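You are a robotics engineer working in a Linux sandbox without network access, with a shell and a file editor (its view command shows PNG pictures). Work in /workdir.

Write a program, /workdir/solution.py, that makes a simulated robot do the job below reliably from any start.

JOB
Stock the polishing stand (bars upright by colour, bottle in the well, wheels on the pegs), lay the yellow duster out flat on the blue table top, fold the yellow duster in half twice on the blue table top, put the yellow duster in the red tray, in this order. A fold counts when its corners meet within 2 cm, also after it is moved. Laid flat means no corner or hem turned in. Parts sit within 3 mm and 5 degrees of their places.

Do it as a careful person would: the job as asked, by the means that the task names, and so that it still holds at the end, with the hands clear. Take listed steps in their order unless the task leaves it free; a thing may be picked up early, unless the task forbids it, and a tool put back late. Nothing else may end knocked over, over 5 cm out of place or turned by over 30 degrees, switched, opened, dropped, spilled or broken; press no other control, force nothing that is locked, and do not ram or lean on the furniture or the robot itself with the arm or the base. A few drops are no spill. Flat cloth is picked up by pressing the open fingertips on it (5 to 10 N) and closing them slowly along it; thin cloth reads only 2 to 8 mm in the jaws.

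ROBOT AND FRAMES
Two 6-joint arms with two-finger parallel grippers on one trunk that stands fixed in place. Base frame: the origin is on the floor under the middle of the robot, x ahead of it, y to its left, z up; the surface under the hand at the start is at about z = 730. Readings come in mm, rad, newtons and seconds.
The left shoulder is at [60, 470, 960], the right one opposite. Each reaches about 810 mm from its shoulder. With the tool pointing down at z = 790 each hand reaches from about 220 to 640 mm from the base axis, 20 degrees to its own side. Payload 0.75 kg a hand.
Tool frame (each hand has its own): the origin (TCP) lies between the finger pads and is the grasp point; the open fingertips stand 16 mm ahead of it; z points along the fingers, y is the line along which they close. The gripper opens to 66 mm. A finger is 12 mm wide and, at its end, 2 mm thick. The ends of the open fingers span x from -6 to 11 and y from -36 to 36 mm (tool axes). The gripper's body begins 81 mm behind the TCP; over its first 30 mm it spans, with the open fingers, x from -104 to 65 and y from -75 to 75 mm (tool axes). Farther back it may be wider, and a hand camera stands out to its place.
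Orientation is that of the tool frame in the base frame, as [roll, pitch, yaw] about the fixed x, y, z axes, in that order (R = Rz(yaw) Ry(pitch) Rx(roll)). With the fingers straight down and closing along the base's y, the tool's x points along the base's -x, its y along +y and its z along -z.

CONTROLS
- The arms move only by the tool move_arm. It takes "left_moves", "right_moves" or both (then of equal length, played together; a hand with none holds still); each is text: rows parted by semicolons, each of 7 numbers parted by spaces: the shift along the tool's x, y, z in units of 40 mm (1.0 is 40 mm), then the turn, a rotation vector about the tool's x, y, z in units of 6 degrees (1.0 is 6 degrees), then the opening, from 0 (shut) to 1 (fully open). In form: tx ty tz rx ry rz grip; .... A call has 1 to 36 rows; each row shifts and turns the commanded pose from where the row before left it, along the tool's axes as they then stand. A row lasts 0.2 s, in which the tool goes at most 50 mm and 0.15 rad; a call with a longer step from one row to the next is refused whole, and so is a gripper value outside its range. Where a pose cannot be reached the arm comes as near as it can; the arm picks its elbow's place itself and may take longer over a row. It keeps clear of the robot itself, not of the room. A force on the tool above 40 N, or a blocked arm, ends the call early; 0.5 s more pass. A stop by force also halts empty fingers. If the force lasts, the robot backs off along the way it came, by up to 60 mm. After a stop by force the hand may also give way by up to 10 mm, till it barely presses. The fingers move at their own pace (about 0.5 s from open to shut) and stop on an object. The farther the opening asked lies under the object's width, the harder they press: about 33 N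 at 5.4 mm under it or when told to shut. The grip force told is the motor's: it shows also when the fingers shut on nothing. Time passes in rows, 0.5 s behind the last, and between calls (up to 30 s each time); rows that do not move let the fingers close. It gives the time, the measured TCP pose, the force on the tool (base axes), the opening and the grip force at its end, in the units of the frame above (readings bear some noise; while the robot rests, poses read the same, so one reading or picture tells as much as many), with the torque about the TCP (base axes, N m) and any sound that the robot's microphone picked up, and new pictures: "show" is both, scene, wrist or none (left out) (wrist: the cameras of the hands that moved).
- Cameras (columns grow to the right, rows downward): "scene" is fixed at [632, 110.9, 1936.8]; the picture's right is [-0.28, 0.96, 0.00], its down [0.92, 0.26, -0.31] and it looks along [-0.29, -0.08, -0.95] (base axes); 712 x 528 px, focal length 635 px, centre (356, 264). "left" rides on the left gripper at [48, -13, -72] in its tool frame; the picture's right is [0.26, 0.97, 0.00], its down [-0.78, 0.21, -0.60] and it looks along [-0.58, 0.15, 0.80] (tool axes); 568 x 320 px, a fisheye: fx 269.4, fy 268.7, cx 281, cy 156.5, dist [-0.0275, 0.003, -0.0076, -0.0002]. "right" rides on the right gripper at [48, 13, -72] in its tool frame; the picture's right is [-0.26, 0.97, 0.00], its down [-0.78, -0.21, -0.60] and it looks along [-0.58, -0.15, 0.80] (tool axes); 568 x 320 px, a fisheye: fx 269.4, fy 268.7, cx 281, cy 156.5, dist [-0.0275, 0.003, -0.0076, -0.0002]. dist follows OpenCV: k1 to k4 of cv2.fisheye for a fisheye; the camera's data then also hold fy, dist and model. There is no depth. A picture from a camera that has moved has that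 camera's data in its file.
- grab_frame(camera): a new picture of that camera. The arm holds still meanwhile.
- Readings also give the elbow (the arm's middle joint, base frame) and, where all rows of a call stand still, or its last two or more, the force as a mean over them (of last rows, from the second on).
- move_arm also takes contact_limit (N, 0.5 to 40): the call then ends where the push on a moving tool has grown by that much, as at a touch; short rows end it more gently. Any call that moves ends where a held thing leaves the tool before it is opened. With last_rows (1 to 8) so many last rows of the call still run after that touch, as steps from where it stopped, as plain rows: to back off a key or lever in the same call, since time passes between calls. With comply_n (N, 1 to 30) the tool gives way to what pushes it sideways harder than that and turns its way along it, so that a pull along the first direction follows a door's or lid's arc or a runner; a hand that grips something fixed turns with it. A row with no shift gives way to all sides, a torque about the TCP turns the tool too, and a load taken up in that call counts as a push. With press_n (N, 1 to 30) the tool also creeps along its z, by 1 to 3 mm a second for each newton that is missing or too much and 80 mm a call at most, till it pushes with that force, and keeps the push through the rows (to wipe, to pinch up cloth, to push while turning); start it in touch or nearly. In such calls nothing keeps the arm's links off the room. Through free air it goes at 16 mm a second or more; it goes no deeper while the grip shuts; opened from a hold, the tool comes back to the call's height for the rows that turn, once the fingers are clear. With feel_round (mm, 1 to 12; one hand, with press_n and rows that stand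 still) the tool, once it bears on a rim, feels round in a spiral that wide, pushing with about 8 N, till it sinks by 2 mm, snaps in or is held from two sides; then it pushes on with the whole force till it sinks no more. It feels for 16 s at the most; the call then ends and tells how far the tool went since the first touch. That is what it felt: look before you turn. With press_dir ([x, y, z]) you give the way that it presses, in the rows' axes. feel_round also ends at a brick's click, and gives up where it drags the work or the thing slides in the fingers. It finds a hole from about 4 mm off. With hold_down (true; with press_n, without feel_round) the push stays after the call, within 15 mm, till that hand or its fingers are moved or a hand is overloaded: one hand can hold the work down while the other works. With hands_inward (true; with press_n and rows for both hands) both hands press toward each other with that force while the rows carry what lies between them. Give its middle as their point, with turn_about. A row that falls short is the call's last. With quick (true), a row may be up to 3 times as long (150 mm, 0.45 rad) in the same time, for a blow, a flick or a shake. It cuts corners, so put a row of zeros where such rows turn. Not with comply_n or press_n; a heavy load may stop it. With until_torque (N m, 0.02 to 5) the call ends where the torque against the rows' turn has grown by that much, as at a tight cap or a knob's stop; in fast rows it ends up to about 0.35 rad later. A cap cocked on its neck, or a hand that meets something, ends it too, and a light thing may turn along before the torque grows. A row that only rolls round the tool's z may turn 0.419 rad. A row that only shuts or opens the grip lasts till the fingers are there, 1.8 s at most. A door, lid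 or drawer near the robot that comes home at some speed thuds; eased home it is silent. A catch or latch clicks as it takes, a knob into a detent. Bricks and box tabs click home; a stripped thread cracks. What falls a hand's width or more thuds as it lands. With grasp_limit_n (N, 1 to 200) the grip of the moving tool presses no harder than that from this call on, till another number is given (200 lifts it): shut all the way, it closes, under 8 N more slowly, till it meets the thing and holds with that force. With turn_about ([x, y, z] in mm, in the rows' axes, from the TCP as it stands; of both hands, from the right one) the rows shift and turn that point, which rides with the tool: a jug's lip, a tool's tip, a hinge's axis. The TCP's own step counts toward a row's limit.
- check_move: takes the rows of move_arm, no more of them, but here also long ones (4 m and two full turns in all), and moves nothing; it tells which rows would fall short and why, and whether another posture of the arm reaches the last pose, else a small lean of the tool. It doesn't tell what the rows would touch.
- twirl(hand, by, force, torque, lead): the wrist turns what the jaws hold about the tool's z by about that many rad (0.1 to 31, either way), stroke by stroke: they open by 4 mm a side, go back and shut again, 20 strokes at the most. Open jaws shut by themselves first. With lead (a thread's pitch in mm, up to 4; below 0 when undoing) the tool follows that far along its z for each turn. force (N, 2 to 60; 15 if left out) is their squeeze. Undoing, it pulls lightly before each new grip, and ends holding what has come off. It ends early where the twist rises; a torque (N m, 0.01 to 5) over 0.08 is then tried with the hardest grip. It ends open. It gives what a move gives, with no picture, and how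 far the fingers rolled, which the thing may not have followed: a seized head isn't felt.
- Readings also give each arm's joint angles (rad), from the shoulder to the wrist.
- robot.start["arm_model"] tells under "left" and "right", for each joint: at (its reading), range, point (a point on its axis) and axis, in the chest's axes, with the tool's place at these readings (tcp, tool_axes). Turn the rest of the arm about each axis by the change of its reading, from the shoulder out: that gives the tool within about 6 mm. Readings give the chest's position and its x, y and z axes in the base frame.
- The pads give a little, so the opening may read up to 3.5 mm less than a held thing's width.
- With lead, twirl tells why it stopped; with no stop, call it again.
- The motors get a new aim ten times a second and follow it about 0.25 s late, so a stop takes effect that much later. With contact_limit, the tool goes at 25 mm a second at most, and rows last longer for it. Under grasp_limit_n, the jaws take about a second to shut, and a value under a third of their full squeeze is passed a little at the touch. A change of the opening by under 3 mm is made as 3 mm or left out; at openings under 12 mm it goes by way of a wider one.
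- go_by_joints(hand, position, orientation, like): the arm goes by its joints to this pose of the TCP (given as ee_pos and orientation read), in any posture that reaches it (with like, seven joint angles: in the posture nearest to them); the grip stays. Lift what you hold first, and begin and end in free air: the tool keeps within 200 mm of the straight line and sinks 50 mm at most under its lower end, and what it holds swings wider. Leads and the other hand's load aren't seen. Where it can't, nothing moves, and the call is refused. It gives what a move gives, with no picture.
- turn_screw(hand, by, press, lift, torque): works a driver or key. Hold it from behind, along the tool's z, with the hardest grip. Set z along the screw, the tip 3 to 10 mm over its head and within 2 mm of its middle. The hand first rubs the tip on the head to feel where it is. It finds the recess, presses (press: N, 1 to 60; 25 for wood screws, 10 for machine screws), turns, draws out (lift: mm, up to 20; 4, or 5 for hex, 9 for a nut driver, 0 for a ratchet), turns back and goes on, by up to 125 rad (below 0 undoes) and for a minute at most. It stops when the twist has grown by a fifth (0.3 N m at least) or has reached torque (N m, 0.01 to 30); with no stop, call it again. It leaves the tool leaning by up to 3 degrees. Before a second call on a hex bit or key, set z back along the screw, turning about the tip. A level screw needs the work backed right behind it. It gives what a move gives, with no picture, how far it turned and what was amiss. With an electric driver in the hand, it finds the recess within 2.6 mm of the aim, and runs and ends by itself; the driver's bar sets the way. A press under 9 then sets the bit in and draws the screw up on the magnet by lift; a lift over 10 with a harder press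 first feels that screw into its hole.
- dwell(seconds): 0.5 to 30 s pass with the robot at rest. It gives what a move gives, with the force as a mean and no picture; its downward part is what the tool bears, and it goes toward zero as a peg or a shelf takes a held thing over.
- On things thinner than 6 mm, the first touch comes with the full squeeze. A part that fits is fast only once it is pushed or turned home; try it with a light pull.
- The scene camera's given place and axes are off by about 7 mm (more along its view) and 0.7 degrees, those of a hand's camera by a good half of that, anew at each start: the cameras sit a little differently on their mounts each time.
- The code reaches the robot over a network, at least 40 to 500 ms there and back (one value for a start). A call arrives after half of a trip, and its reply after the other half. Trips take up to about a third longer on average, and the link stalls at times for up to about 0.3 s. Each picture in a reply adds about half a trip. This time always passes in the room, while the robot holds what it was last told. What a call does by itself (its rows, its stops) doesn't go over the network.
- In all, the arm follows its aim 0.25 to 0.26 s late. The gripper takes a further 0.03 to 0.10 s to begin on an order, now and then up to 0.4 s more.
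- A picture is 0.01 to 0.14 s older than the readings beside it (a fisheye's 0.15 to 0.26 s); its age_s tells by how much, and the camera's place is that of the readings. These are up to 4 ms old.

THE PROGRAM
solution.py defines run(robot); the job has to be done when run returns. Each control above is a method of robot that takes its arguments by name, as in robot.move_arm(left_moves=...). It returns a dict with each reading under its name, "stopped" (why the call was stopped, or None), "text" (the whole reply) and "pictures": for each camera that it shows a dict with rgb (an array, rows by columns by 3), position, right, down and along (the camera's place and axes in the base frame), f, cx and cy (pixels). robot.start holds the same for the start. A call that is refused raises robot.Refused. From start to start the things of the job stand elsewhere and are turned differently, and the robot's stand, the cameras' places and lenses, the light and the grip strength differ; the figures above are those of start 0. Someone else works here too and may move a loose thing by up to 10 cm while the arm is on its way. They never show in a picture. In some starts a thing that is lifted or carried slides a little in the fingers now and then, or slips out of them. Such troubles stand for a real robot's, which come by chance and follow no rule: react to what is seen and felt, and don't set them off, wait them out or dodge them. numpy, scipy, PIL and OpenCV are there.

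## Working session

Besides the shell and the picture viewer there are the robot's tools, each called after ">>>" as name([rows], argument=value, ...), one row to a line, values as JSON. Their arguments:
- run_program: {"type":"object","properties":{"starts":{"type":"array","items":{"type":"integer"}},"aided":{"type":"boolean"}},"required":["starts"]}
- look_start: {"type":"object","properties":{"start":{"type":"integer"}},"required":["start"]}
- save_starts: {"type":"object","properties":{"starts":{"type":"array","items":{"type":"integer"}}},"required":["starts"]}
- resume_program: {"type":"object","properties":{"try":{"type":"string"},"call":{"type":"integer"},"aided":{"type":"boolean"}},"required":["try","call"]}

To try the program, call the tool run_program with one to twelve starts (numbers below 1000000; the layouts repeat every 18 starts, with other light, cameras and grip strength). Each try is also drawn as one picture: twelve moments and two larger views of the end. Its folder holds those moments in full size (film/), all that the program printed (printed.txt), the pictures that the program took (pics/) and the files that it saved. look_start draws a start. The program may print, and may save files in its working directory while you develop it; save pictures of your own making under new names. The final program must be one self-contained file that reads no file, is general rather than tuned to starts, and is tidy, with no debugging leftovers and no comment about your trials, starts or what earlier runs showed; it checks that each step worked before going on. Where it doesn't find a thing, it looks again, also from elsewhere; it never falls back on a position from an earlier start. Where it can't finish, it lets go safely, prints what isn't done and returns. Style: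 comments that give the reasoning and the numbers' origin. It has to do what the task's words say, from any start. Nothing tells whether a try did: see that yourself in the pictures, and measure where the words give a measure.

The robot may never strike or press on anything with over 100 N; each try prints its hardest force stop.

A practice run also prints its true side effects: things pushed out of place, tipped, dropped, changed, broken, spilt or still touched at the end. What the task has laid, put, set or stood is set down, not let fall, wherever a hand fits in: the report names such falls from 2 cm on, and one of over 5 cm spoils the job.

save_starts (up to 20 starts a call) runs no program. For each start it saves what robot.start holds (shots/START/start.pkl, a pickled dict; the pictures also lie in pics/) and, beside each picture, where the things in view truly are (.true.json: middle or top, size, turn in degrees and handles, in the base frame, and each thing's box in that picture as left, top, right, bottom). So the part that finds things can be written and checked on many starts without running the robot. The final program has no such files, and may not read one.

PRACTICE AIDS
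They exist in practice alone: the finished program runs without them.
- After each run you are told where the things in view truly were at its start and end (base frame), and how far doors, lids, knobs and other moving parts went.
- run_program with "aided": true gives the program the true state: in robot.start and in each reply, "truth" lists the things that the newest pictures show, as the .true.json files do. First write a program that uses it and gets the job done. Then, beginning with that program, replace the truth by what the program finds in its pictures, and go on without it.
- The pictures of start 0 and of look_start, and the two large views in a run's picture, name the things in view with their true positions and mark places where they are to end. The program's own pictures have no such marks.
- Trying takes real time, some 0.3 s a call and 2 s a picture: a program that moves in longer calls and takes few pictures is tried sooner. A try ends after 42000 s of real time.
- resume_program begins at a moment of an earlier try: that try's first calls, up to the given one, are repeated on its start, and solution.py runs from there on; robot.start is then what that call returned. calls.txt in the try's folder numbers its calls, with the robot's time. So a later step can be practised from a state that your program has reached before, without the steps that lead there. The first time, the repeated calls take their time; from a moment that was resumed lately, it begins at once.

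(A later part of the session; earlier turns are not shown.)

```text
truly, at the start (base frame, mm): compound bar middle [278.0, -211.0, 766.0], turned -1.0 degrees; compound bar middle [360.0, -339.0, 766.0], turned -139.0 degrees; compound bar middle [455.0, -104.0, 766.0], turned 71.0 degrees; felt wheel middle [338.0, -164.0, 739.0], turned -2.0 degrees; felt wheel middle [256.0, -295.0, 739.0], turned 87.0 degrees; felt wheel middle [259.0, -405.0, 739.0], turned 161.0 degrees; polish bottle middle [374.0, -437.0, 770.0], turned 135.0 degrees; yellow duster middle [432.0, 44.0, 746.0], its own corners [[447.0, 15.0, 731.0], [398.0, -89.0, 746.0], [387.0, 67.0, 766.0], [510.0, 132.0, 731.0]], 31% lying open; blue table top top [442.0, 30.0, 730.0], turned 90.0 degrees; red tray top [400.0, 325.0, 734.0], turned 90.0 degrees; red tray middle [400.0, 325.0, 742.0], turned -90.0 degrees
truly, at the end (base frame, mm): compound bar middle [512.0, -191.0, 774.0], turned -90.0 degrees; compound bar middle [513.0, -252.0, 774.0], turned -90.0 degrees; compound bar middle [512.0, -312.0, 774.0], turned 90.0 degrees; felt wheel middle [450.0, -196.0, 747.0], turned -32.0 degrees; felt wheel middle [450.0, -281.0, 747.0], turned 77.0 degrees; felt wheel middle [451.0, -364.0, 747.0], turned 174.0 degrees; polish bottle middle [511.0, -380.0, 778.0], turned 177.0 degrees; yellow duster middle [372.0, 32.0, 735.0], its own corners [[437.0, -39.0, 751.0], [427.0, 17.0, 754.0], [442.0, -39.0, 733.0], [445.0, -34.0, 740.0]], 26% lying open; blue table top top [442.0, 30.0, 730.0], turned 90.0 degrees; red tray top [400.0, 325.0, 734.0], turned 90.0 degrees; brown spares box left lid wing middle [282.0, -735.0, 731.0], turned to 0.0 degrees (shut 90.0, open 0.0); brown spares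 box lid flap middle [378.0, -637.0, 731.0], turned to 0.0 degrees (shut 90.0, open 0.0); white tray middle [142.0, 632.0, 740.0], turned 0.0 degrees; brown spares box lid middle [378.0, -738.0, 731.0], turned to 0.0 degrees (shut 90.0, open 0.0); brown spares box left back ear middle [272.0, -845.0, 731.0], turned to 0.0 degrees (shut 90.0, open 0.0); brown spares box right lid wing middle [474.0, -735.0, 731.0], turned to 0.0 degrees (shut 90.0, open 0.0)
truly, parts that move: brown spares box left lid wing turns from 90 (shut) to 0 (open) degrees: 0 at the start, 0 to 0 on the way, 0 at the end; brown spares box lid flap turns from 90 (shut) to 0 (open) degrees: 0 at the start, 0 to 0 on the way, 0 at the end; brown spares box lid turns from 90 (shut) to 0 (open) degrees: 0 at the start, 0 to 0 on the way, 0 at the end; brown spares box left back ear turns from 90 (shut) to 0 (open) degrees: 0 at the start, 0 to 0 on the way, 0 at the end; brown spares box right lid wing turns from 90 (shut) to 0 (open) degrees: 0 at the start, 0 to 0 on the way, 0 at the end; brown spares box back wall turns from 90 (shut) to 0 (open) degrees: -0 at the start, -0 to -0 on the way, -0 at the end; brown spares box right back ear turns from 90 (shut) to 0 (open) degrees: 0 at the start, 0 to 0 on the way, 0 at the end; brown spares box left side turns from 90 (shut) to 0 (open) degrees: 0 at the start, 0 to 0 on the way, 0 at the end
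The duster came out untidy, and is spread anew.
The duster came out untidy, and is spread anew.
The duster came out untidy, and is spread anew.
The duster came out untidy, and is spread anew.

start 250: the program ran to its end; ended at 2617 s after 937 calls; force stops 0; side effects: none; picture: runs/173_start250/film.png
truly, at the start (base frame, mm): compound bar middle [360.0, -129.0, 766.0], turned 3.0 degrees; compound bar middle [372.0, -204.0, 766.0], turned -154.0 degrees; compound bar middle [310.0, -19.0, 766.0], turned -135.0 degrees; felt wheel middle [278.0, -126.0, 739.0], turned 48.0 degrees; felt wheel middle [266.0, -218.0, 739.0], turned 81.0 degrees; felt wheel middle [254.0, -313.0, 739.0], turned 100.0 degrees; polish bottle middle [352.0, -348.0, 770.0], turned 39.0 degrees; yellow duster middle [416.0, 105.0, 744.0], its own corners [[435.0, 77.0, 731.0], [417.0, -27.0, 731.0], [353.0, 119.0, 752.0], [447.0, 214.0, 732.0]], 32% lying open; blue table top top [442.0, 80.0, 730.0], turned 90.0 degrees; red tray top [400.0, 375.0, 734.0], turned 90.0 degrees; red tray middle [400.0, 375.0, 742.0], turned -90.0 degrees
truly, at the end (base frame, mm): compound bar middle [512.0, -143.0, 774.0], turned -90.0 degrees; compound bar middle [513.0, -201.0, 774.0], turned -90.0 degrees; compound bar middle [513.0, -261.0, 774.0], turned -90.0 degrees; felt wheel middle [450.0, -230.0, 747.0], turned -17.0 degrees; felt wheel middle [450.0, -314.0, 747.0], turned 87.0 degrees; felt wheel middle [450.0, -146.0, 747.0], turned 85.0 degrees; polish bottle middle [510.0, -329.0, 778.0], turned 69.0 degrees; yellow duster middle [399.0, 68.0, 732.0], its own corners [[262.0, 220.0, 740.0], [276.0, -63.0, 734.0], [531.0, -87.0, 745.0], [477.0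, 141.0, 732.0]], 95% lying open; blue table top top [442.0, 80.0, 730.0], turned 90.0 degrees; red tray top [400.0, 375.0, 734.0], turned 90.0 degrees; brown spares box left lid wing middle [282.0, -685.0, 731.0], turned to 0.0 degrees (shut 90.0, open 0.0); brown spares box lid flap middle [378.0, -587.0, 731.0], turned to 0.0 degrees (shut 90.0, open 0.0); brown spares box lid middle [378.0, -688.0, 731.0], turned to 0.0 degrees (shut 90.0, open 0.0); white tray middle [142.0, 682.0, 740.0], turned 0.0 degrees; brown spares box left back ear middle [272.0, -795.0, 731.0], turned to 0.0 degrees (shut 90.0, open 0.0); brown spares box back wall middle [378.0, -795.0, 731.0], turned to -0.0 degrees (shut 90.0, open 0.0)
truly, parts that move: brown spares box left lid wing turns from 90 (shut) to 0 (open) degrees: 0 at the start, 0 to 0 on the way, 0 at the end; brown spares box lid turns from 90 (shut) to 0 (open) degrees: 0 at the start, 0 to 0 on the way, 0 at the end; brown spares box lid flap turns from 90 (shut) to 0 (open) degrees: 0 at the start, 0 to 0 on the way, 0 at the end; brown spares box left back ear turns from 90 (shut) to 0 (open) degrees: 0 at the start, 0 to 0 on the way, 0 at the end; brown spares box back wall turns from 90 (shut) to 0 (open) degrees: -0 at the start, -0 to -0 on the way, -0 at the end; brown spares box right lid wing turns from 90 (shut) to 0 (open) degrees: 0 at the start, 0 to 0 on the way, 0 at the end; brown spares box right back ear turns from 90 (shut) to 0 (open) degrees: 0 at the start, 0 to 0 on the way, 0 at the end; brown spares box left side turns from 90 (shut) to 0 (open) degrees: 0 at the start, 0 to 0 on the way, 0 at the end
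The duster came out untidy, and is spread anew.

start 251: the program ran to its end; ended at 2998 s after 1109 calls; force stops 0; side effects: none; picture: runs/173_start251/film.png
truly, at the start (base frame, mm): compound bar middle [407.0, -51.0, 766.0], turned -80.0 degrees; compound bar middle [421.0, -119.0, 766.0], turned -76.0 degrees; compound bar middle [377.0, 6.0, 766.0], turned -104.0 degrees; felt wheel middle [392.0, 130.0, 739.0], turned 67.0 degrees; felt wheel middle [311.0, -42.0, 739.0], turned -116.0 degrees; felt wheel middle [343.0, -187.0, 739.0], turned 129.0 degrees; polish bottle middle [435.0, -209.0, 770.0], turned -18.0 degrees; yellow duster middle [508.0, 230.0, 747.0], its own corners [[535.0, 212.0, 731.0], [530.0, 92.0, 731.0], [436.0, 221.0, 767.0], [556.0, 346.0, 731.0]], 30% lying open; blue table top top [493.0, 230.0, 730.0], turned 90.0 degrees; red tray top [450.0, 525.0, 734.0], turned 90.0 degrees; red tray middle [450.0, 525.0, 742.0], turned -90.0 degrees
truly, at the end (base frame, mm): compound bar middle [562.0, 8.0, 774.0], turned -90.0 degrees; compound bar middle [562.0, -52.0, 774.0], turned -90.0 degrees; compound bar middle [562.0, -111.0, 774.0], turned -90.0 degrees; felt wheel middle [500.0, -80.0, 747.0], turned 28.0 degrees; felt wheel middle [500.0, 4.0, 747.0], turned -80.0 degrees; felt wheel middle [499.0, -164.0, 747.0], turned 104.0 degrees; polish bottle middle [560.0, -179.0, 778.0], turned -12.0 degrees; yellow duster middle [399.0, 214.0, 733.0], its own corners [[541.0, 359.0, 731.0], [265.0, 346.0, 750.0], [256.0, 71.0, 731.0], [540.0, 80.0, 743.0]], 94% lying open; blue table top top [493.0, 230.0, 730.0], turned 90.0 degrees; red tray top [450.0, 525.0, 734.0], turned 90.0 degrees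; brown spares box left back ear middle [322.0, -645.0, 731.0], turned to 0.0 degrees (shut 90.0, open 0.0); brown spares box left lid wing middle [332.0, -535.0, 731.0], turned to 0.0 degrees (shut 90.0, open 0.0); brown spares box left side middle [321.0, -757.0, 731.0], turned to 0.0 degrees (shut 90.0, open 0.0); brown spares box back wall middle [428.0, -645.0, 731.0], turned to -0.0 degrees (shut 90.0, open 0.0); brown spares box lid middle [428.0, -538.0, 731.0], turned to 0.0 degrees (shut 90.0, open 0.0); white tray middle [192.0, 832.0, 740.0], turned 0.0 degrees
truly, parts that move: brown spares box left back ear turns from 90 (shut) to 0 (open) degrees: 0 at the start, 0 to 0 on the way, 0 at the end; brown spares box left lid wing turns from 90 (shut) to 0 (open) degrees: 0 at the start, 0 to 0 on the way, 0 at the end; brown spares box left side turns from 90 (shut) to 0 (open) degrees: 0 at the start, 0 to 0 on the way, 0 at the end; brown spares box back wall turns from 90 (shut) to 0 (open) degrees: -0 at the start, -0 to -0 on the way, -0 at the end; brown spares box lid turns from 90 (shut) to 0 (open) degrees: 0 at the start, 0 to 0 on the way, 0 at the end; brown spares box lid flap turns from 90 (shut) to 0 (open) degrees: 0 at the start, 0 to 0 on the way, 0 at the end; brown spares box right lid wing turns from 90 (shut) to 0 (open) degrees: 0 at the start, 0 to 0 on the way, 0 at the end
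The duster came out untidy, and is spread anew.
The duster came out untidy, and is spread anew.
The duster came out untidy, and is spread anew.
The duster came out untidy, and is spread anew.
The duster came out untidy, and is spread anew.

start 252: the program ran to its end; ended at 2728 s after 916 calls; force stops 0; side effects: none; picture: runs/173_start252/film.png
truly, at the start (base frame, mm): compound bar middle [380.0, -221.0, 766.0], turned -118.0 degrees; compound bar middle [386.0, -277.0, 766.0], turned 44.0 degrees; compound bar middle [316.0, 28.0, 766.0], turned 109.0 degrees; felt wheel middle [332.0, -69.0, 739.0], turned 58.0 degrees; felt wheel middle [305.0, -216.0, 739.0], turned 76.0 degrees; felt wheel middle [303.0, -331.0, 739.0], turned 110.0 degrees; polish bottle middle [433.0, -380.0, 770.0], turned -48.0 degrees; yellow duster middle [505.0, 97.0, 750.0], its own corners [[527.0, 59.0, 731.0], [508.0, -37.0, 733.0], [458.0, 104.0, 799.0], [561.0, 197.0, 731.0]], 30% lying open; blue table top top [492.0, 80.0, 730.0], turned 90.0 degrees; red tray top [450.0, 375.0, 734.0], turned 90.0 degrees
truly, at the end (base frame, mm): compound bar middle [562.0, -142.0, 774.0], turned 90.0 degrees; compound bar middle [562.0, -202.0, 774.0], turned 90.0 degrees; compound bar middle [563.0, -262.0, 774.0], turned 90.0 degrees; felt wheel middle [500.0, -314.0, 747.0], turned 19.0 degrees; felt wheel middle [500.0, -146.0, 747.0], turned 49.0 degrees; felt wheel middle [500.0, -230.0, 747.0], turned 89.0 degrees; polish bottle middle [560.0, -329.0, 778.0], turned -23.0 degrees; yellow duster middle [412.0, 94.0, 733.0], its own corners [[275.0, -59.0, 731.0], [542.0, -7.0, 731.0], [548.0, 244.0, 742.0], [279.0, 213.0, 731.0]], 95%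 lying open; blue table top top [492.0, 80.0, 730.0], turned 90.0 degrees; red tray top [450.0, 375.0, 734.0], turned 90.0 degrees; brown spares box left lid wing middle [332.0, -685.0, 731.0], turned to 0.0 degrees (shut 90.0, open 0.0); white tray middle [192.0, 682.0, 740.0], turned 0.0 degrees; brown spares box lid flap middle [428.0, -586.0, 731.0], turned to 0.0 degrees (shut 90.0, open 0.0); brown spares box lid middle [428.0, -688.0, 731.0], turned to 0.0 degrees (shut 90.0, open 0.0); brown spares box left back ear middle [322.0, -795.0, 731.0], turned to 0.0 degrees (shut 90.0, open 0.0); brown spares box back wall middle [428.0, -795.0, 731.0], turned to -0.0 degrees (shut 90.0, open 0.0)
truly, parts that move: brown spares box left lid wing turns from 90 (shut) to 0 (open) degrees: 0 at the start, 0 to 0 on the way, 0 at the end; brown spares box lid flap turns from 90 (shut) to 0 (open) degrees: 0 at the start, 0 to 0 on the way, 0 at the end; brown spares box lid turns from 90 (shut) to 0 (open) degrees: 0 at the start, 0 to 0 on the way, 0 at the end; brown spares box left back ear turns from 90 (shut) to 0 (open) degrees: 0 at the start, 0 to 0 on the way, 0 at the end; brown spares box right lid wing turns from 90 (shut) to 0 (open) degrees: 0 at the start, 0 to 0 on the way, 0 at the end; brown spares box back wall turns from 90 (shut) to 0 (open) degrees: -0 at the start, -0 to -0 on the way, -0 at the end; brown spares box right back ear turns from 90 (shut) to 0 (open) degrees: 0 at the start, 0 to 0 on the way, 0 at the end; brown spares box left side turns from 90 (shut) to 0 (open) degrees: 0 at the start, 0 to 0 on the way, 0 at the end
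The duster came out untidy, and is spread anew.
The duster came out untidy, and is spread anew.
The duster came out untidy, and is spread anew.

start 253: the program ran to its end; ended at 2941 s after 1013 calls; force stops 0; side effects: none; picture: runs/173_start253/film.png
truly, at the start (base frame, mm): compound bar middle [346.0, -251.0, 766.0], turned -25.0 degrees; compound bar middle [393.0, -380.0, 766.0], turned -12.0 degrees; compound bar middle [450.0, -95.0, 766.0], turned 85.0 degrees; felt wheel middle [331.0, -138.0, 739.0], turned 109.0 degrees; felt wheel middle [270.0, -233.0, 739.0], turned -90.0 degrees; felt wheel middle [272.0, -318.0, 739.0], turned 6.0 degrees; polish bottle middle [460.0, -449.0, 770.0], turned 62.0 degrees; yellow duster middle [494.0, 43.0, 746.0], its own corners [[521.0, 18.0, 731.0], [486.0, -81.0, 769.0], [434.0, 42.0, 763.0], [547.0, 149.0, 731.0]], 29% lying open; blue table top top [442.0, 30.0, 730.0], turned 90.0 degrees; red tray top [400.0, 325.0, 734.0], turned 90.0 degrees; red tray middle [400.0, 325.0, 742.0], turned -90.0 degrees
truly, at the end (base frame, mm): compound bar middle [512.0, -192.0, 774.0], turned -92.0 degrees; compound bar middle [512.0, -252.0, 774.0], turned 89.0 degrees; compound bar middle [512.0, -312.0, 774.0], turned 89.0 degrees; felt wheel middle [450.0, -363.0, 747.0], turned 77.0 degrees; felt wheel middle [450.0, -279.0, 747.0], turned -85.0 degrees; felt wheel middle [451.0, -196.0, 747.0], turned 2.0 degrees; polish bottle middle [509.0, -380.0, 778.0], turned 111.0 degrees; yellow duster middle [371.0, 29.0, 735.0], its own corners [[448.0, -39.0, 740.0], [432.0, -32.0, 753.0], [438.0, -39.0, 731.0], [441.0, -38.0, 731.0]], 27% lying open; blue table top top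 [442.0, 30.0, 730.0], turned 90.0 degrees; red tray top [400.0, 325.0, 734.0], turned 90.0 degrees; brown spares box left lid wing middle [282.0, -735.0, 731.0], turned to 0.0 degrees (shut 90.0, open 0.0); brown spares box lid flap middle [378.0, -636.0, 731.0], turned to 0.0 degrees (shut 90.0, open 0.0); white tray middle [142.0, 632.0, 740.0], turned 0.0 degrees; brown spares box lid middle [378.0, -738.0, 731.0], turned to 0.0 degrees (shut 90.0, open 0.0); brown spares box left back ear middle [272.0, -845.0, 731.0], turned to 0.0 degrees (shut 90.0, open 0.0); brown spares box right lid wing middle [475.0, -735.0, 731.0], turned to 0.0 degrees (shut 90.0, open 0.0)
truly, parts that move: brown spares box left lid wing turns from 90 (shut) to 0 (open) degrees: 0 at the start, 0 to 0 on the way, 0 at the end; brown spares box lid flap turns from 90 (shut) to 0 (open) degrees: 0 at the start, 0 to 0 on the way, 0 at the end; brown spares box lid turns from 90 (shut) to 0 (open) degrees: 0 at the start, 0 to 0 on the way, 0 at the end; brown spares box right lid wing turns from 90 (shut) to 0 (open) degrees: 0 at the start, 0 to 0 on the way, 0 at the end; brown spares box left back ear turns from 90 (shut) to 0 (open) degrees: 0 at the start, 0 to 0 on the way, 0 at the end; brown spares box back wall turns from 90 (shut) to 0 (open) degrees: -0 at the start, -0 to -0 on the way, -0 at the end; brown spares box left side turns from 90 (shut) to 0 (open) degrees: 0 at the start, 0 to 0 on the way, 0 at the end; brown spares box right back ear turns from 90 (shut) to 0 (open) degrees: 0 at the start, 0 to 0 on the way, 0 at the end
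The duster came out untidy, and is spread anew.
The duster came out untidy, and is spread anew.
The duster came out untidy, and is spread anew.
The duster came out untidy, and is spread anew.
```

```bash
cd /workdir && cat > dev/t161.py <<'E'
import glob,re,sys
for d in sorted(glob.glob('/workdir/runs/%s_*'%sys.argv[1])):
    o=[]
    for l in open(d+'/out.txt'):
        m=re.match(r'\[(\d+) (\d+)s (\d+)w\] (.*)',l)
        if not m: continue
        n,t,w,x=m.groups()
        if x.startswith('DOING'): o.append(('!' if x[-2]=='!' else '')+x[-1])
        elif x.startswith('UNFOLDING'): o.append(x[-1].lower())
        elif x.startswith('NOT FLAT'): o.append('~')
        elif x.startswith('= _ordered'): o.append('\n     F1@%s %s %s'%(n,re.search(r'GAP (.*?\]) ',x).group(1).replace(' ',''),x[-5:].strip()[0]))
        elif x.startswith('= fold_second') or x.startswith('= into_tray'): o.append(' %s@%s %s'%('F2' if 'second' in x else 'TR',n,re.sub(r'\s+',' ',x[x.index('GAP')+4:]).replace('short ','s').replace('fill ','').replace('True','T').replace('False','F')))
        elif x.startswith('LAYERS fold_second') or x.startswith('LAYERS into_tray'): o.append(' {%s}'%x.split(' ',2)[2].split(' top')[0])
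        elif x.startswith('GAP SEEN'): o.append(' <%d>'%float(x.split()[-1]))
        elif x.startswith('ONE LAYER'): o.append(' ONE')
    print(d[-3:],''.join(o))
E
python3 dev/t161.py 173
```

```text
242 TWFLIS
     F1@291 [(13,1),(8,8)] T <2> <7> F2@310 [15 10] [146. 147.] s12 0.989 2 T {3,-1,10 -2,-3,13 -6,3,13} <11> TR@337 [15 10] [145. 147.] s12 0.991 0 F {3,-1,10 -1,-2,13 -6,4,13} TR@361 [14 9] [145. 147.] s11 0.990 0 F {3,-1,10 -1,-3,13 -5,3,13} TR@385 [16 10] [145. 147.] s11 0.990 -1 F {3,-1,10 -1,-3,13 -6,4,14} TR@409 [15 9] [146. 147.] s12 0.988 -3 F {3,-1,11 -1,-2,13 -5,4,14}rwTTTT!TWTRTTRTWRWW!TRTTTTWRWT!T!TWRTWTTRWILIOILILIO
243 TWS
     F1@277 [(6,6),(8,8)] T <2> <3> F2@296 [20 13] [149. 150.] s5 0.999 1 T {8,0,2 11,-7,3 5,3,19} <13> TR@310 [23 18] [149. 151.] s8 0.998 2 T {3,-4,1 7,-8,3 3,10,17} <19>tTRWFIWLL!IFIS
     F1@505 [(8,7),(10,6)] T <14> <3> F2@524 [14 12] [149. 147.] s10 1.001 2 T {4,-1,2 5,-11,8 5,-10,9} <5> TR@538 [12 9] [151. 150.] s6 1.001 1 T {3,0,2 6,-2,7 8,3,8} <7>
244 TF!WLFILS
     F1@344 [(9,7),(7,6)] T <5> <6> F2@363 [18 13] [151. 147.] s13 0.993 2 T {2,2,1 5,-11,11 -3,-5,17} <11> TR@379 [18 12] [150. 150.] s6 0.999 -1 T {0,-1,2 2,-7,12 -6,2,17} <12>
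245 TTWTRTTTLRLLLS
     F1@399 [(4,1),(4,3)] T <2> <2> F2@418 [20 4] [150. 147.] s8 0.995 3 T {1,-1,2 -2,-3,18 0,0,20} <7> TR@433 [21 10] [151. 148.] s7 0.997 1 T {0,-2,2 0,-2,18 5,7,19} <9>
246 TTWLILISOILIS
     F1@374 [(29,4),(46,44)] T <10> <2> F2@389 [(46, 22), (46, 44)] [148. 263.] s5 0.996 2 F {28,-34,12 23,198,3 20,220,43}rrrrrrrlILIOIWFIWILIOIRTTTWRTWLILIS
     F1@839 [(41,27),(44,39)] T <30>rrrr!lRTTRWTWTTTRWW
247 TWILIF!IF!TWLIS
     F1@387 [(12,9),(26,26)] T <4> <0> F2@406 [26 26] [151. 148.] s7 0.998 3 T {20,-17,0 22,-12,0 25,-6,4} <13> TR@420 [29 29] [153. 150.] s10 1.001 -4 T {5,-3,1 10,2,1 20,21,3} <29>tWF!F!FLS
     F1@560 [(27,21),(18,17)] T <64>rrr!!!!lTTTTRWRWTW!WL!TWLLFWIL
248 TW!TTRWFLILIOILIS
     F1@413 [(18,17),(7,6)] T <3> <18> F2@432 [46 44] [148. 147.] s8 0.992 1 T {15,7,4 -25,25,-10 9,13,14} <25>r!!rrrlRWRRWFLILIOLIL
     F1@725 [(9,9),(19,8)] T <5> <1> F2@744 [40 27] [148. 148.] s5 0.999 0 T {9,-2,0 -13,13,5 -10,15,31} <58>r!wfIWWWTTRWFILS
     F1@1004 [(13,13),(16,15)] T <15> <3> ONE F2@1019 [(13, 13), (12, 12)] [149. 288.] s6 0.997 1 F {8,-10,0 -3,268,2 -13,274,1} ONE F2@1026 [(13, 13), (7, 6)] [149. 286.] s7 1.001 2 F {8,-10,0 -6,272,2 -12,274,4} F2@1037 [19 17] [148. 152.] s11 0.994 1 T {5,-9,0 -3,-5,16 -9,1,9} <19>
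249 TTRTWFIS
     F1@324 [(9,8),(9,7)] T <7> <2> F2@343 [16 14] [152. 146.] s16 0.996 4 T {6,-1,1 14,2,1 12,8,6} <11> TR@357 [26 26] [153. 149.] s10 1.004 -3 T {3,-3,1 15,3,1 18,18,7} <26>tFIWWW!WLIS
     F1@526 [(8,8),(18,11)] T <11> <2> ONE F2@541 [(8, 8), (9, 9)] [147. 283.] s10 0.982 1 F {6,-5,-1 -1,249,45 -6,256,41} ONE F2@548 [(8, 8), (9, 7)] [147. 283.] s10 0.981 1 F {6,-5,-1 -1,248,45 -5,254,40} ONE F2@555 [(8, 8), (9, 8)] [147. 283.] s11 0.981 1 F {6,-5,-1 -2,247,45 -5,254,40} ONE F2@562 [(8, 8), (8, 6)] [147. 283.] s10 0.980 1 F {6,-5,-1 -2,249,45 -5,254,40}rrrlFILFLF
     F1@708 [(10,7),(7,7)] T <9> <0> F2@727 [53 52] [147. 148.] s7 0.997 1 T {8,-4,1 -37,23,3 -17,14,4} <27>r!!!wlWTTWLILIOIWIS
     F1@1021 [(32,31),(8,7)] T <16> <9> F2@1040 [62 58] [148. 149.] s8 0.996 1 T {3,5,7 -5,0,18 -15,56,21} <51>
250 TTTWTWRWWFLIS
     F1@392 [(7,6),(20,13)] T <4> <3> ONE F2@407 [(2, 2), (20, 13)] [147. 278.] s7 0.999 2 F {-8,10,16 -11,269,34 -13,270,34} F2@414 [(68, 65), (20, 13)] [147. 272.] s14 0.969 2 F {-8,10,16 -12,204,18 -17,269,36} F2@421 [(67, 64), (20, 13)] [147. 271.] s13 0.974 2 F {-8,10,16 -12,205,18 -16,269,37} F2@428 [(66, 63), (20, 13)] [147. 269.] s13 0.977 2 F {-8,10,16 -12,205,18 -16,268,37}rrrlRWTWTTWTTWLILIOIFIWTWWILISOILILIOIWL
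251 TWF!FRLS
     F1@324 [] F
     F1@342 [(19,13),(47,46)] FrrrrlIF!RILIFILIOLILIOLS
     F1@643 [(32,19),(10,5)] T <22>rrrrlFRLS
     F1@774 [(10,8),(9,8)] T <1> <8> F2@793 [25 16] [148. 201.] s8 0.927 2 F {-4,7,5 -16,-1,19 18,186,1}rwRWWFILIS
     F1@951 [(25,7),(17,16)] T <8> <1> F2@970 [23 22] [148. 147.] s8 0.993 1 T {12,-9,1 -8,0,6 -4,-3,17} <46>rwrrlIFRLS
     F1@1109 [] F
252 TW!WL!TTWWFIS
     F1@364 [(20,16),(27,27)] T <23>rrrlFIS
     F1@475 [(8,8),(21,4)] T <7> <0> F2@494 [22 10] [149. 151.] s9 0.991 1 T {9,-2,0 0,-1,3 0,2,20} <19>rwWTWWWTTWRWLIS
     F1@730 [(13,9),(16,15)] T <5> <5> F2@749 [25 12] [147. 150.] s11 0.986 -1 T {7,-1,11 -1,7,24 -5,1,24} <17>r!wrrlRTTWILI
253 TW!WILIOILS
     F1@345 [(15,15),(8,6)] T <2> <9> F2@364 [57 45] [152. 150.] s16 0.991 5 T {-9,14,2 15,-8,4 -16,25,38} <73>rw!lWL!LIS~LIS~OLIS
     F1@637 [(29,14),(20,10)] T <16> <9> F2@656 [35 18] [151. 149.] s16 0.985 4 T {9,-14,13 14,-12,22 3,-10,33} <44>rwTTT!RWIL!ILIL!IOILIS
     F1@907 [(42,39),(40,22)] T <23>rrrlS
     F1@989 [(22,16),(3,3)] T <20> <7> F2@1008 [25 17] [149. 146.] s4 0.999 2 T {3,1,0 10,0,9 -6,7,22} <19>
```

```bash
cd /workdir/dev && cat > t162.py <<'E'
import glob,re,sys,numpy as np
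R=[]
for d in sorted(glob.glob('/workdir/runs/17[023]_*')):
    cur=None;k=0
    for l in open(d+'/out.txt'):
        m=re.match(r'\[(\d+) (\d+)s (\d+)w\] (.*)',l)
        if not m: continue
        n,t,w,x=m.groups()
        if x.startswith('SPREAD? CLOTH'): c=np.array(eval(x[14:x.index(' top')]),float)
        elif x=='FLAT':
            loc=c[:,:2]-c[:,:2].mean(0); o=[int(np.argmax(loc@s)) for s in ((-1,-1),(1,-1),(1,1),(-1,1))]
            cur=dict(id=d[-3:]+'.'+n,o=o,z=c[o,2].astype(int).tolist(),s='')
        elif x.startswith('LAYERS _ordered') and cur:
            v=np.array([[int(q) for q in p.split(',')] for p in x.split()[2:5]]); cur['s']+=' F1 R%s L%s'%(v[0].tolist(),(v[1]-v[2]).tolist())
            if cur not in R: R.append(cur)
        elif x.startswith('LAYERS fold_second') and cur and 'F2' not in cur['s']: cur['s']+=' F2 '+' '.join(x.split()[2:5])
for r in sorted(R,key=lambda r:(r['o'][0]%2,max(r['z']))): print(r['id'],'soft' if r['o'][0]%2 else 'stif',str(r['z']).replace(' ',''),r['s'].replace(', ',','))
E
python3 t162.py
```

```text
218.688 stif [1,1,1,1]  F1 R[10,8,8] L[-4,5,-6] F2 10,8,8 -11,288,6 -5,280,13
233.337 stif [1,1,1,1]  F1 R[-12,2,-3] L[10,-9,-1] F2 -4,-4,0 -6,-2,10 -10,-2,11
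238.276 stif [1,1,1,1]  F1 R[-5,-1,0] L[9,0,2] F2 -2,-1,1 -9,-9,12 -8,2,13
251.316 stif [1,1,1,1]  F1 R[277,7,-1] L[286,5,0] F1 R[-45,-11,-8] L[10,-8,-14]
214.754 stif [3,1,1,1]  F1 R[1,0,2] L[6,2,0]
249.996 stif [1,4,1,5]  F1 R[5,5,4] L[-6,30,10] F2 3,5,7 -5,0,18 -15,56,21
214.650 stif [6,1,7,4]  F1 R[3,7,-1] L[3,1,6]
241.287 stif [5,4,1,7]  F1 R[-31,-18,4] L[9,-15,-2]
241.660 stif [7,1,1,1]  F1 R[-24,0,4] L[13,-11,-8]
251.756 stif [8,1,1,6]  F1 R[-5,6,6] L[8,-1,-3] F2 -4,7,5 -16,-1,19 18,186,1
244.326 stif [1,1,1,9]  F1 R[-5,4,2] L[6,4,6] F2 2,2,1 5,-11,11 -3,-5,17
214.434 stif [8,11,3,1]  F1 R[1,6,-3] L[-1,3,-6]
214.545 stif [7,11,2,5]  F1 R[4,6,12] L[10,3,11]
231.247 stif [1,14,2,1]  F1 R[4,0,13] L[9,5,5] F2 8,-2,2 -2,-27,0 -9,-11,3
242.273 stif [1,14,1,3]  F1 R[1,1,13] L[8,2,1] F2 3,-1,10 -2,-3,13 -6,3,13
243.254 stif [1,1,1,14]  F1 R[8,1,1] L[5,3,2] F2 8,0,2 11,-7,3 5,3,19
253.889 stif [6,15,10,1]  F1 R[-37,-13,15] L[7,-21,33]
253.971 stif [15,1,8,14]  F1 R[2,2,0] L[16,-4,14] F2 3,1,0 10,0,9 -6,7,22
217.339 stif [1,7,1,16]  F1 R[13,6,5] L[-2,2,-24] F2 13,6,3 -23,141,-8 20,4,3
223.560 stif [10,16,15,15]  F1 R[-15,-1,21] L[2,18,19]
250.371 stif [11,13,1,16]  F1 R[-8,10,16] L[5,3,3] F2 -8,10,16 -11,269,34 -13,270,34
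216.436 stif [1,17,4,5]  F1 R[4,5,0] L[7,10,0] F2 4,5,0 6,7,15 2,19,10
228.280 stif [8,8,1,18]  F1 R[6,4,12] L[6,3,3] F2 6,2,7 13,-2,10 5,7,20
218.430 stif [4,19,4,15]  F1 R[31,35,-1] L[-9,15,-26]
251.1101 stif [1,13,1,20]  F1 R[284,9,12] L[276,13,-19]
237.248 stif [22,4,5,1]  F1 R[-2,1,6] L[13,2,10] F2 -2,2,2 -13,-7,11 -18,1,12
253.327 stif [1,1,5,25]  F1 R[-4,14,2] L[2,6,5] F2 -9,14,2 15,-8,4 -16,25,38
213.680 soft [1,1,1,1]  F1 R[34,-17,7] L[0,-16,1]
234.280 soft [1,1,1,1]  F1 R[6,0,0] L[2,-1,3] F2 5,1,1 -2,-4,3 -2,0,6
239.277 soft [1,1,1,1]  F1 R[0,-5,3] L[-3,1,1] F2 0,-5,1 2,-7,11 7,0,13
248.395 soft [1,1,1,1]  F1 R[15,9,3] L[6,-1,4] F2 15,7,4 -25,25,-10 9,13,14
213.256 soft [1,2,2,1]  F1 R[7,-13,0] L[-12,-2,5] F2 6,-12,0 -1,-6,8 9,-24,2
243.487 soft [1,2,1,2]  F1 R[7,-2,2] L[-2,-6,8] F2 4,-1,2 5,-11,8 5,-10,9
238.422 soft [1,3,1,1]  F1 R[6,-4,7] L[10,-3,-4] F2 4,-3,3 -1,-4,5 -6,0,6
248.983 soft [1,1,1,4]  F1 R[8,-10,0] L[14,-4,7] F2 8,-10,0 -3,268,2 -13,274,1
238.579 soft [4,2,1,5]  F1 R[7,-1,4] L[-3,-23,-12]
245.381 soft [1,5,1,3]  F1 R[3,0,3] L[-1,-1,4] F2 1,-1,2 -2,-3,18 0,0,20
229.214 soft [1,1,6,1]  F1 R[4,-1,1] L[0,-3,14] F2 4,-1,1 -13,228,28 -10,252,43
231.593 soft [2,5,3,6]  F1 R[10,-2,4] L[2,-2,0] F2 6,-1,4 0,-7,9 1,-2,10
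212.327 soft [1,5,1,7]  F1 R[9,-3,6] L[2,-4,0]
238.675 soft [1,7,1,3]  F1 R[-4,-2,3] L[3,-7,-5] F2 -4,-2,3 4,262,35 2,267,39
231.485 soft [1,2,8,2]  F1 R[8,1,2] L[-6,-16,23]
241.442 soft [8,1,2,1]  F1 R[3,-6,0] L[3,-9,8]
226.339 soft [4,1,9,1]  F1 R[10,-2,0] L[2,-2,7]
230.384 soft [1,1,9,6]  F1 R[4,-7,3] L[-1,-4,20] F2 2,-4,1 -14,-6,3 -3,-3,14
235.309 soft [2,1,1,9]  F1 R[9,-2,1] L[11,1,9] F2 9,-4,2 -1,-29,19 -14,-21,22
249.690 soft [1,1,9,1]  F1 R[6,-3,0] L[6,-4,7] F2 8,-4,1 -37,23,3 -17,14,4
215.413 soft [1,7,10,1]  F1 R[3,-8,5] L[5,-13,10]
226.508 soft [7,9,10,1]  F1 R[14,12,0] L[-15,14,-7]
217.626 soft [1,1,11,1]  F1 R[8,-6,3] L[5,-11,-11] F2 8,-6,3 23,275,25 22,276,42
252.712 soft [1,11,1,3]  F1 R[9,1,10] L[1,-15,5] F2 7,-1,11 -1,7,24 -5,1,24
213.532 soft [1,12,1,1]  F1 R[10,-5,5] L[7,-2,2] F2 10,-5,5 8,264,22 4,275,16
239.765 soft [12,1,1,1]  F1 R[3,-10,1] L[-1,-3,-1] F2 2,-8,1 -26,9,-1 -3,7,3
248.707 soft [13,1,13,11]  F1 R[9,-2,0] L[7,-4,17] F2 9,-2,0 -13,13,5 -10,15,31
249.508 soft [8,1,8,13]  F1 R[6,-5,-1] L[8,-7,15] F2 6,-5,-1 -1,249,45 -6,256,41
232.557 soft [4,1,14,7]  F1 R[14,-3,2] L[-3,-15,16] F2 14,-3,2 -7,207,-10 5,232,13
236.337 soft [14,1,1,1]  F1 R[22,-16,0] L[2,-7,2] F2 22,-16,0 9,237,32 7,238,38
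237.557 soft [14,4,13,1]  F1 R[283,-16,-7] L[274,-8,8] F1 R[261,-22,-11] L[246,-12,10]
237.671 soft [14,3,13,1]  F1 R[284,10,-11] L[272,20,12] F1 R[284,8,-11] L[271,18,12] F1 R[282,9,-11] L[273,17,12] F1 R[278,11,-10] L[275,16,12]
237.723 soft [14,3,13,1]  F1 R[282,11,-11] L[277,18,12] F1 R[280,11,-10] L[277,17,12] F1 R[280,9,-10] L[275,18,12] F1 R[282,8,-11] L[273,18,12]
237.775 soft [14,3,13,1]  F1 R[284,13,-11] L[276,19,12] F1 R[280,14,-10] L[276,18,12] F1 R[278,8,-10] L[276,16,12] F1 R[279,7,-10] L[276,15,12]
237.827 soft [14,3,13,1]  F1 R[284,5,-11] L[276,12,12] F1 R[281,5,-11] L[277,12,12] F1 R[281,5,-10] L[277,12,12] F1 R[281,4,-10] L[276,12,12]
237.879 soft [14,3,13,1]  F1 R[280,3,-10] L[277,10,12] F1 R[281,1,-10] L[275,11,12] F1 R[281,2,-11] L[276,10,12] F1 R[281,2,-11] L[276,10,12]
237.931 soft [14,3,13,1]  F1 R[283,5,-10] L[277,11,12] F1 R[281,5,-10] L[277,11,12] F1 R[279,5,-10] L[278,10,12] F1 R[279,5,-10] L[278,11,12]
237.983 soft [14,3,13,1]  F1 R[-1,-22,18] L[-2,-28,11]
249.306 soft [9,3,14,1]  F1 R[7,0,5] L[3,-7,4] F2 6,-1,1 14,2,1 12,8,6
232.675 soft [15,1,1,1]  F1 R[22,-14,0] L[2,-7,5] F2 22,-16,0 16,-23,4 13,-22,8
234.391 soft [1,1,15,13]  F1 R[4,0,2] L[2,-1,19] F2 4,0,1 -8,-8,-1 -10,-5,14
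237.619 soft [15,3,13,1]  F1 R[284,9,-12] L[274,17,12] F1 R[284,8,-12] L[273,17,12] F1 R[285,5,-12] L[270,15,12] F1 R[285,5,-12] L[271,15,12]
247.542 soft [15,1,11,1]  F1 R[9,-14,7] L[4,-21,16]
253.619 soft [15,9,6,10]  F1 R[1,-14,25] L[3,-10,17] F2 9,-14,13 14,-12,22 3,-10,33
232.407 soft [2,2,16,1]  F1 R[2,-5,3] L[-3,-16,1] F2 1,-5,5 -53,10,1 -5,-1,4
239.437 soft [13,13,16,12]  F1 R[269,-29,0] L[286,-24,6] F1 R[245,-27,0] L[287,-24,6]
239.507 soft [6,13,16,6]  F1 R[-3,-8,16] L[0,-19,19] F2 2,-7,8 -10,-4,3 -3,-1,21
247.369 soft [13,1,16,1]  F1 R[20,-17,0] L[-5,-7,8] F2 20,-17,0 22,-12,0 25,-6,4
252.346 soft [14,1,16,3]  F1 R[17,-21,4] L[4,-15,13]
252.452 soft [16,1,14,1]  F1 R[8,-2,0] L[-3,-3,21] F2 9,-2,0 0,-1,3 0,2,20
246.356 soft [16,11,15,17]  F1 R[28,-34,12] L[-3,-3,29] F2 28,-34,12 23,198,3 20,220,43
251.625 soft [4,9,17,1]  F1 R[-4,-3,9] L[-4,-19,26]
251.928 soft [13,3,17,1]  F1 R[11,-11,6] L[3,-6,24] F2 12,-9,1 -8,0,6 -4,-3,17
236.468 soft [1,1,19,1]  F1 R[5,-4,-1] L[2,-12,12] F2 5,-4,0 -23,-5,3 -10,1,14
223.343 soft [1,5,21,9]  F1 R[6,-6,6] L[0,-24,24]
246.813 soft [19,11,21,4]  F1 R[27,-28,21] L[-9,-25,31]
220.493 soft [1,8,23,1]  F1 R[4,-2,8] L[-9,-31,20]
220.326 soft [27,1,1,5]  F1 R[42,-47,0] L[7,-5,4]
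```

```bash
cd /workdir && awk -F'[][ ]' '$2>=310 && $2<=340' runs/173_start242/out.txt | grep -v CHECKP | cut -c1-170; grep -h "overhang\|ONE\|\] grip" runs/173_*/out.txt | cut -d']' -f2 | tr '\n' '|' | sed 's/overhang/\nov/g' | cut -c1-80; cd dev; cat > t163.py <<'E'
from off import *
ims=[];lab=[]
for s,n in ((248,1004),(248,1019),(249,526),(249,541),(250,392),(250,407),(251,774),(251,793),(242,310),(242,337),(251,316),(251,342)):
    v=load('/workdir/runs/173_start%d/v%03d.pkl'%(s,n)); c=cloth_in(v); u=v.project(at(c.middle,0)).astype(int)
    ims.append(cv2.resize(v.rgb.astype(np.uint8)[u[1]-90:u[1]+90,u[0]-110:u[0]+130],None,fx=1.7,fy=1.7,interpolation=cv2.INTER_CUBIC)); lab.append('%d.%d'%(s,n))
show(ims,4,1,lab)
E
python3 t163.py
```

```text
[310 703s 1100w] = fold_second [[69, -73, 14], [74, -72, 11], [71, -71, 1], [65, -67, 14]] top 32 GAP [15 10] [146. 147.] short 12 fill 0.989 2 True
[310 703s 1100w] LAYERS fold_second 3,-1,10 -2,-3,13 -6,3,13 top 32
[312 708s 1103w] PACKET [312] [472.7, 109.1] [0.729, -0.685] [5.0] [0.3490658503988659]
[312 708s 1103w] GAP SEEN 11.13
[315 715s 1107w] scoop 3.00 0.49 15.20 19.00
[321 729s 1124w] scoop 1.00 0.49 14.09 18.03
[327 741s 1137w] scoop -1.00 0.53 22.88 30.78
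[331 746s 1140w] STOP stopped in row 1 (left hand): the force on the tool passed its limit a
[333 748s 1142w] STOP stopped in row 3 (left hand): the force on the tool passed its limit a
[335 752s 1143w] LOST () ['attempt', 'see_to_duster', 'fold_and_stow', 'into_tray', 'check_hold']
[336 755s 1145w] AIM left [ 3.2 18.8  6.4]
[337 755s 1146w] = into_tray [[70, -72, 14], [74, -72, 11], [71, -71, 1], [65, -66, 14]] top 32 GAP [15 10] [145. 147.] short 12 fill 0.991 0 False
[337 755s 1146w] LAYERS into_tray 3,-1,10 -1,-2,13 -6,4,13 top 32
[337 755s 1146w] scoop 3.00 0.48 27.25 28.92
 DONE the whole job| DONE stocking the stand| 
ov 24.78 skew 0.87| grip 2.30 depth 18.00 last 26|    ok = _attempt(self, work, 
ov 27.10 skew 2.46| grip 2.40 depth 18.01 last -8| 
ov 24.26 skew 3.19| grip 2.30 depth 17.01 last -8| DONE folding the duster and p
ov 24.63 skew 4.94| grip 2.70 depth 18.03 last 4| DONE folding the duster and pu
ov 27.23 skew 1.84| grip 2.40 depth 20.73 last 18| DONE folding the duster and p
ov 25.51 skew 5.03|    ok = _attempt(self, work, words); note('DONE' if ok else 
ov 25.74 skew 0.70| grip 2.30 depth 18.75 last 16|    ok = _attempt(self, work, 
ov 29.19 skew 5.30| grip 2.60 depth 21.43 last 26| 
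ov 26.37 skew 1.65| grip 3.10 depth 20.26 last 26| 
ov 27.07 skew 4.36| ONE LAYER 1.60| 
ov 27.57 skew 3.32| ONE LAYER 1.80| 
ov 27.49 skew 3.17| grip 2.60 depth 21.08 last 24|    ok = _attempt(self, work, 
ov 24.76 skew 2.25| grip 2.40 depth 18.14 last -8| 
ov 25.49 skew 0.89| ONE LAYER 2.00| 
ov 26.06 skew -0.68| ONE LAYER 2.00| 
ov 25.90 skew -0.60| ONE LAYER 2.00| 
ov 26.08 skew -1.06| ONE LAYER 2.00| 
ov 27.68 skew 3.15| grip 2.40 depth 19.21 last -8| 
ov 30.31 skew -0.21| grip 2.40 depth 24.57 last -6|    ok = _attempt(self, work,
ov 29.09 skew 4.22| ONE LAYER 2.00| 
ov 28.35 skew 3.09| 
ov 29.02 skew 0.46| 
ov 28.50 skew 4.56|    ok = _attempt(self, work, words); note('DONE' if ok else 
ov 32.03 skew 4.40| grip 2.60 depth 25.57 last 38| 
ov 29.69 skew 5.11| grip 3.90 depth 23.10 last 38|    ok = _attempt(self, work, 
ov 27.87 skew 3.15| grip 2.30 depth 18.73 last 0| 
ov 27.79 skew 4.97| grip 2.30 depth 18.86 last 0|    ok = _attempt(self, work, w
ov 31.78 skew 6.64| grip 4.00 depth 25.65 last -4| 
ov 26.62 skew 7.01| grip 2.40 depth 19.53 last -8| 
ov 27.37 skew 2.56| grip 2.40 depth 18.74 last -8|    ok = _attempt(self, work, 
```

View /workdir/v/a.png

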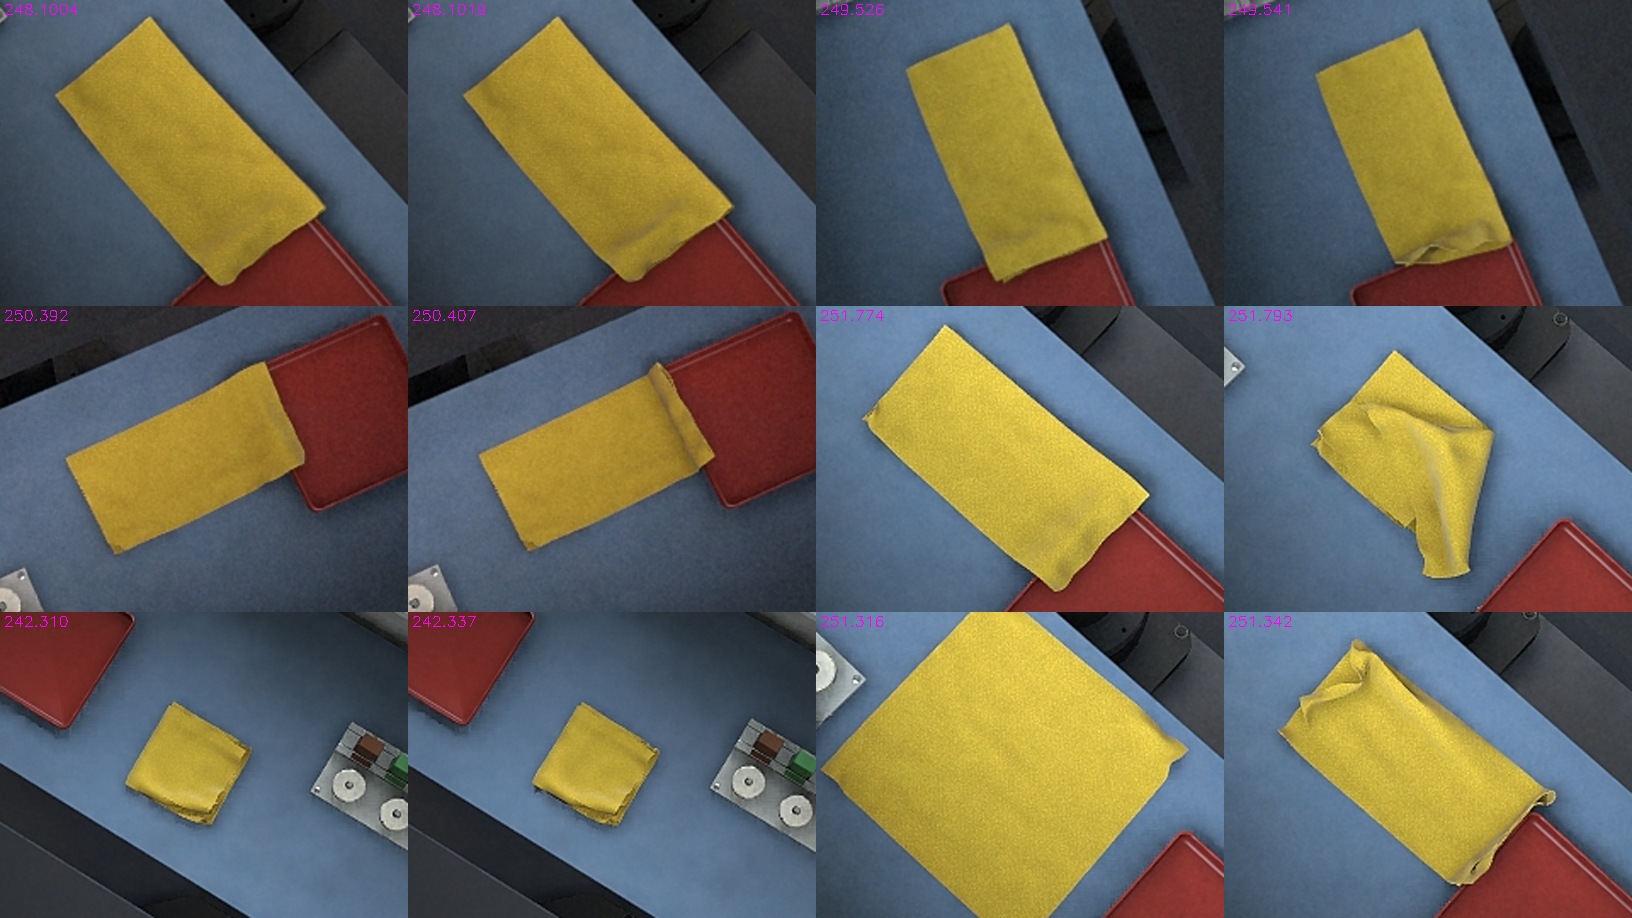

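```bash
cd /workdir && sed -n '316,335p' runs/173_start242/calls.txt | cut -c1-200; grep -h "ONE\|\] grip\|LAYERS fold_second" runs/16[4-9]_*/out.txt runs/17[02]_*/out.txt | cut -d']' -f2 | awk '/grip|ONE/{g=($1=="ONE")?"O"$3:$2} /LAYERS/{split($4,a,",");split($5,b,","); if(g) printf "%s:%s/%s(z%s) ", g,a[2],b[2],b[3]; g=""}'; cd dev; cat > t164.py <<'E'
from off import *
ims=[];lab=[]
for s,n in ((242,310),(242,409),(244,363),(243,524),(249,343),(247,406)):
    v=load('/workdir/runs/173_start%d/v%03d.pkl'%(s,n)); c=cloth_in(v,7.5); m=c.frame()[0]
    g=np.arange(-110,110,0.5); P=np.stack([m[0]-g[:,None]+0*g,m[1]-g[None,:]+0*g[:,None],np.full((len(g),len(g)),737.5)],-1)
    ims.append(v.colours(v.project(P)).astype(np.uint8)); lab.append('%d.%d'%(s,n)); print(lab[-1],v.pose.p,m)
v=load('/workdir/runs/173_start242/v312.pkl'); ims.append(cv2.resize(img(v)[:,120:440],(440,440))); lab.append('w')
v=load('/workdir/runs/173_start244/v365.pkl'); ims.append(cv2.resize(img(v)[:,120:440],(440,440))); lab.append('w')
show(ims,4,1,lab)
E
python3 t164.py
```

```text
316 719.0 s move_arm
317 720.8 s move_arm
318 721.7 s move_arm
319 725.1 s move_arm
320 726.4 s move_arm
321 729.0 s move_arm
322 730.5 s move_arm
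323 732.4 s move_arm
324 733.3 s move_arm
325 736.4 s move_arm
326 737.7 s move_arm
327 740.6 s move_arm
328 742.0 s move_arm
329 743.9 s move_arm
330 744.8 s move_arm
331 745.8 s move_arm
332 746.7 s move_arm
333 747.9 s move_arm
334 749.2 s move_arm
335 751.7 s move_arm
2.30:-17/-7(z9) 7.60:-19/-12(z11) 2.20:247/136(z31) 2.20:-3/6(z7) 2.30:-9/2(z5) 2.50:-5/4(z10) 1.50:87/14(z19) 2.50:-31/-33(z12) 2.30:-12/4(z12) 2.40:-1/2(z16) 2.30:-34/-36(z15) 1.60:13/183(z-4) 2.50:-19/-22(z12) 8.80:-2/190(z9) 4.20:-21/-3(z26) 2.20:32/156(z1) 2.00:9/181(z-2) 10.20:-13/-8(z21) 2.20:-7/-3(z7) stocking:185/210(z5) O1.60:239/245(z35) O1.90:245/247(z26) 2.40:-6/-4(z6) 2.20:-12/-15(z21) 2.50:-7/64(z4) 2.30:-20/-4(z0) 2.30:-10/-5(z6) O1.90:277/273(z12) O1.90:274/272(z8) 2.20:-2/3(z14) stocking:281/276(z12) 2.40:45/0(z11) 2.40:-13/-16(z4) 2.60:-4/-2(z8) 2.40:-16/-10(z8) 2.40:29/-23(z19) 2.40:-15/-15(z7) 2.40:-20/-7(z5) 2.40:-15/-22(z4) 2.40:-16/-10(z24) 2.40:-7/-1(z0) O2.00:260/258(z38) O1.80:263/262(z37) O2.00:269/269(z31) stocking:255/263(z3) 2.80:2/-23(z41) 3.00:-12/-14(z7) 2.90:-11/-13(z17) O1.80:273/279(z28) O1.80:279/284(z23) O1.80:271/275(z24) O1.60:277/281(z17) 2.30:-6/-24(z2) 2.30:17/-2(z16) 2.20:7/19(z10) 2.50:141/4(z3) O1.80:275/276(z42) 2.40:15/0(z14) O1.80:288/280(z13) O1.80:289/281(z15) 3.30:19/20(z20) 2.30:-2/7(z20) O1.80:228/252(z43) 2.10:-6/-3(z14) 2.30:-27/-11(z3) 2.30:-7/-2(z10) 2.20:10/-1(z4) O1.70:207/232(z13) 2.50:-23/-22(z8) 2.30:-2/-2(z11) 2.50:-4/0(z6) 2.20:-8/-5(z14) 2.20:-29/-21(z22) stocking:237/238(z38) 2.30:-5/1(z14) 2.50:-7/1(z12) 2.40:-9/2(z13) 2.30:-4/0(z6) 2.50:-7/0(z13) 2.20:-4/-1(z21) 2.50:9/7(z3) 242.310 [ 260.6   19.6 2319.4] [397.5 180.3]
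242.409 [ 260.6   19.6 2319.4] [397.6 127.4]
244.363 [ 609.1  176.8 1935.8] [373.   66.1]
243.524 [ 534.3 -202.9 1910.1] [369.8  25.7]
249.343 [ 472.9  171.4 1929.7] [367.3  24.1]
247.406 [ 531.   171.1 1949.7] [372.  127.5]
```

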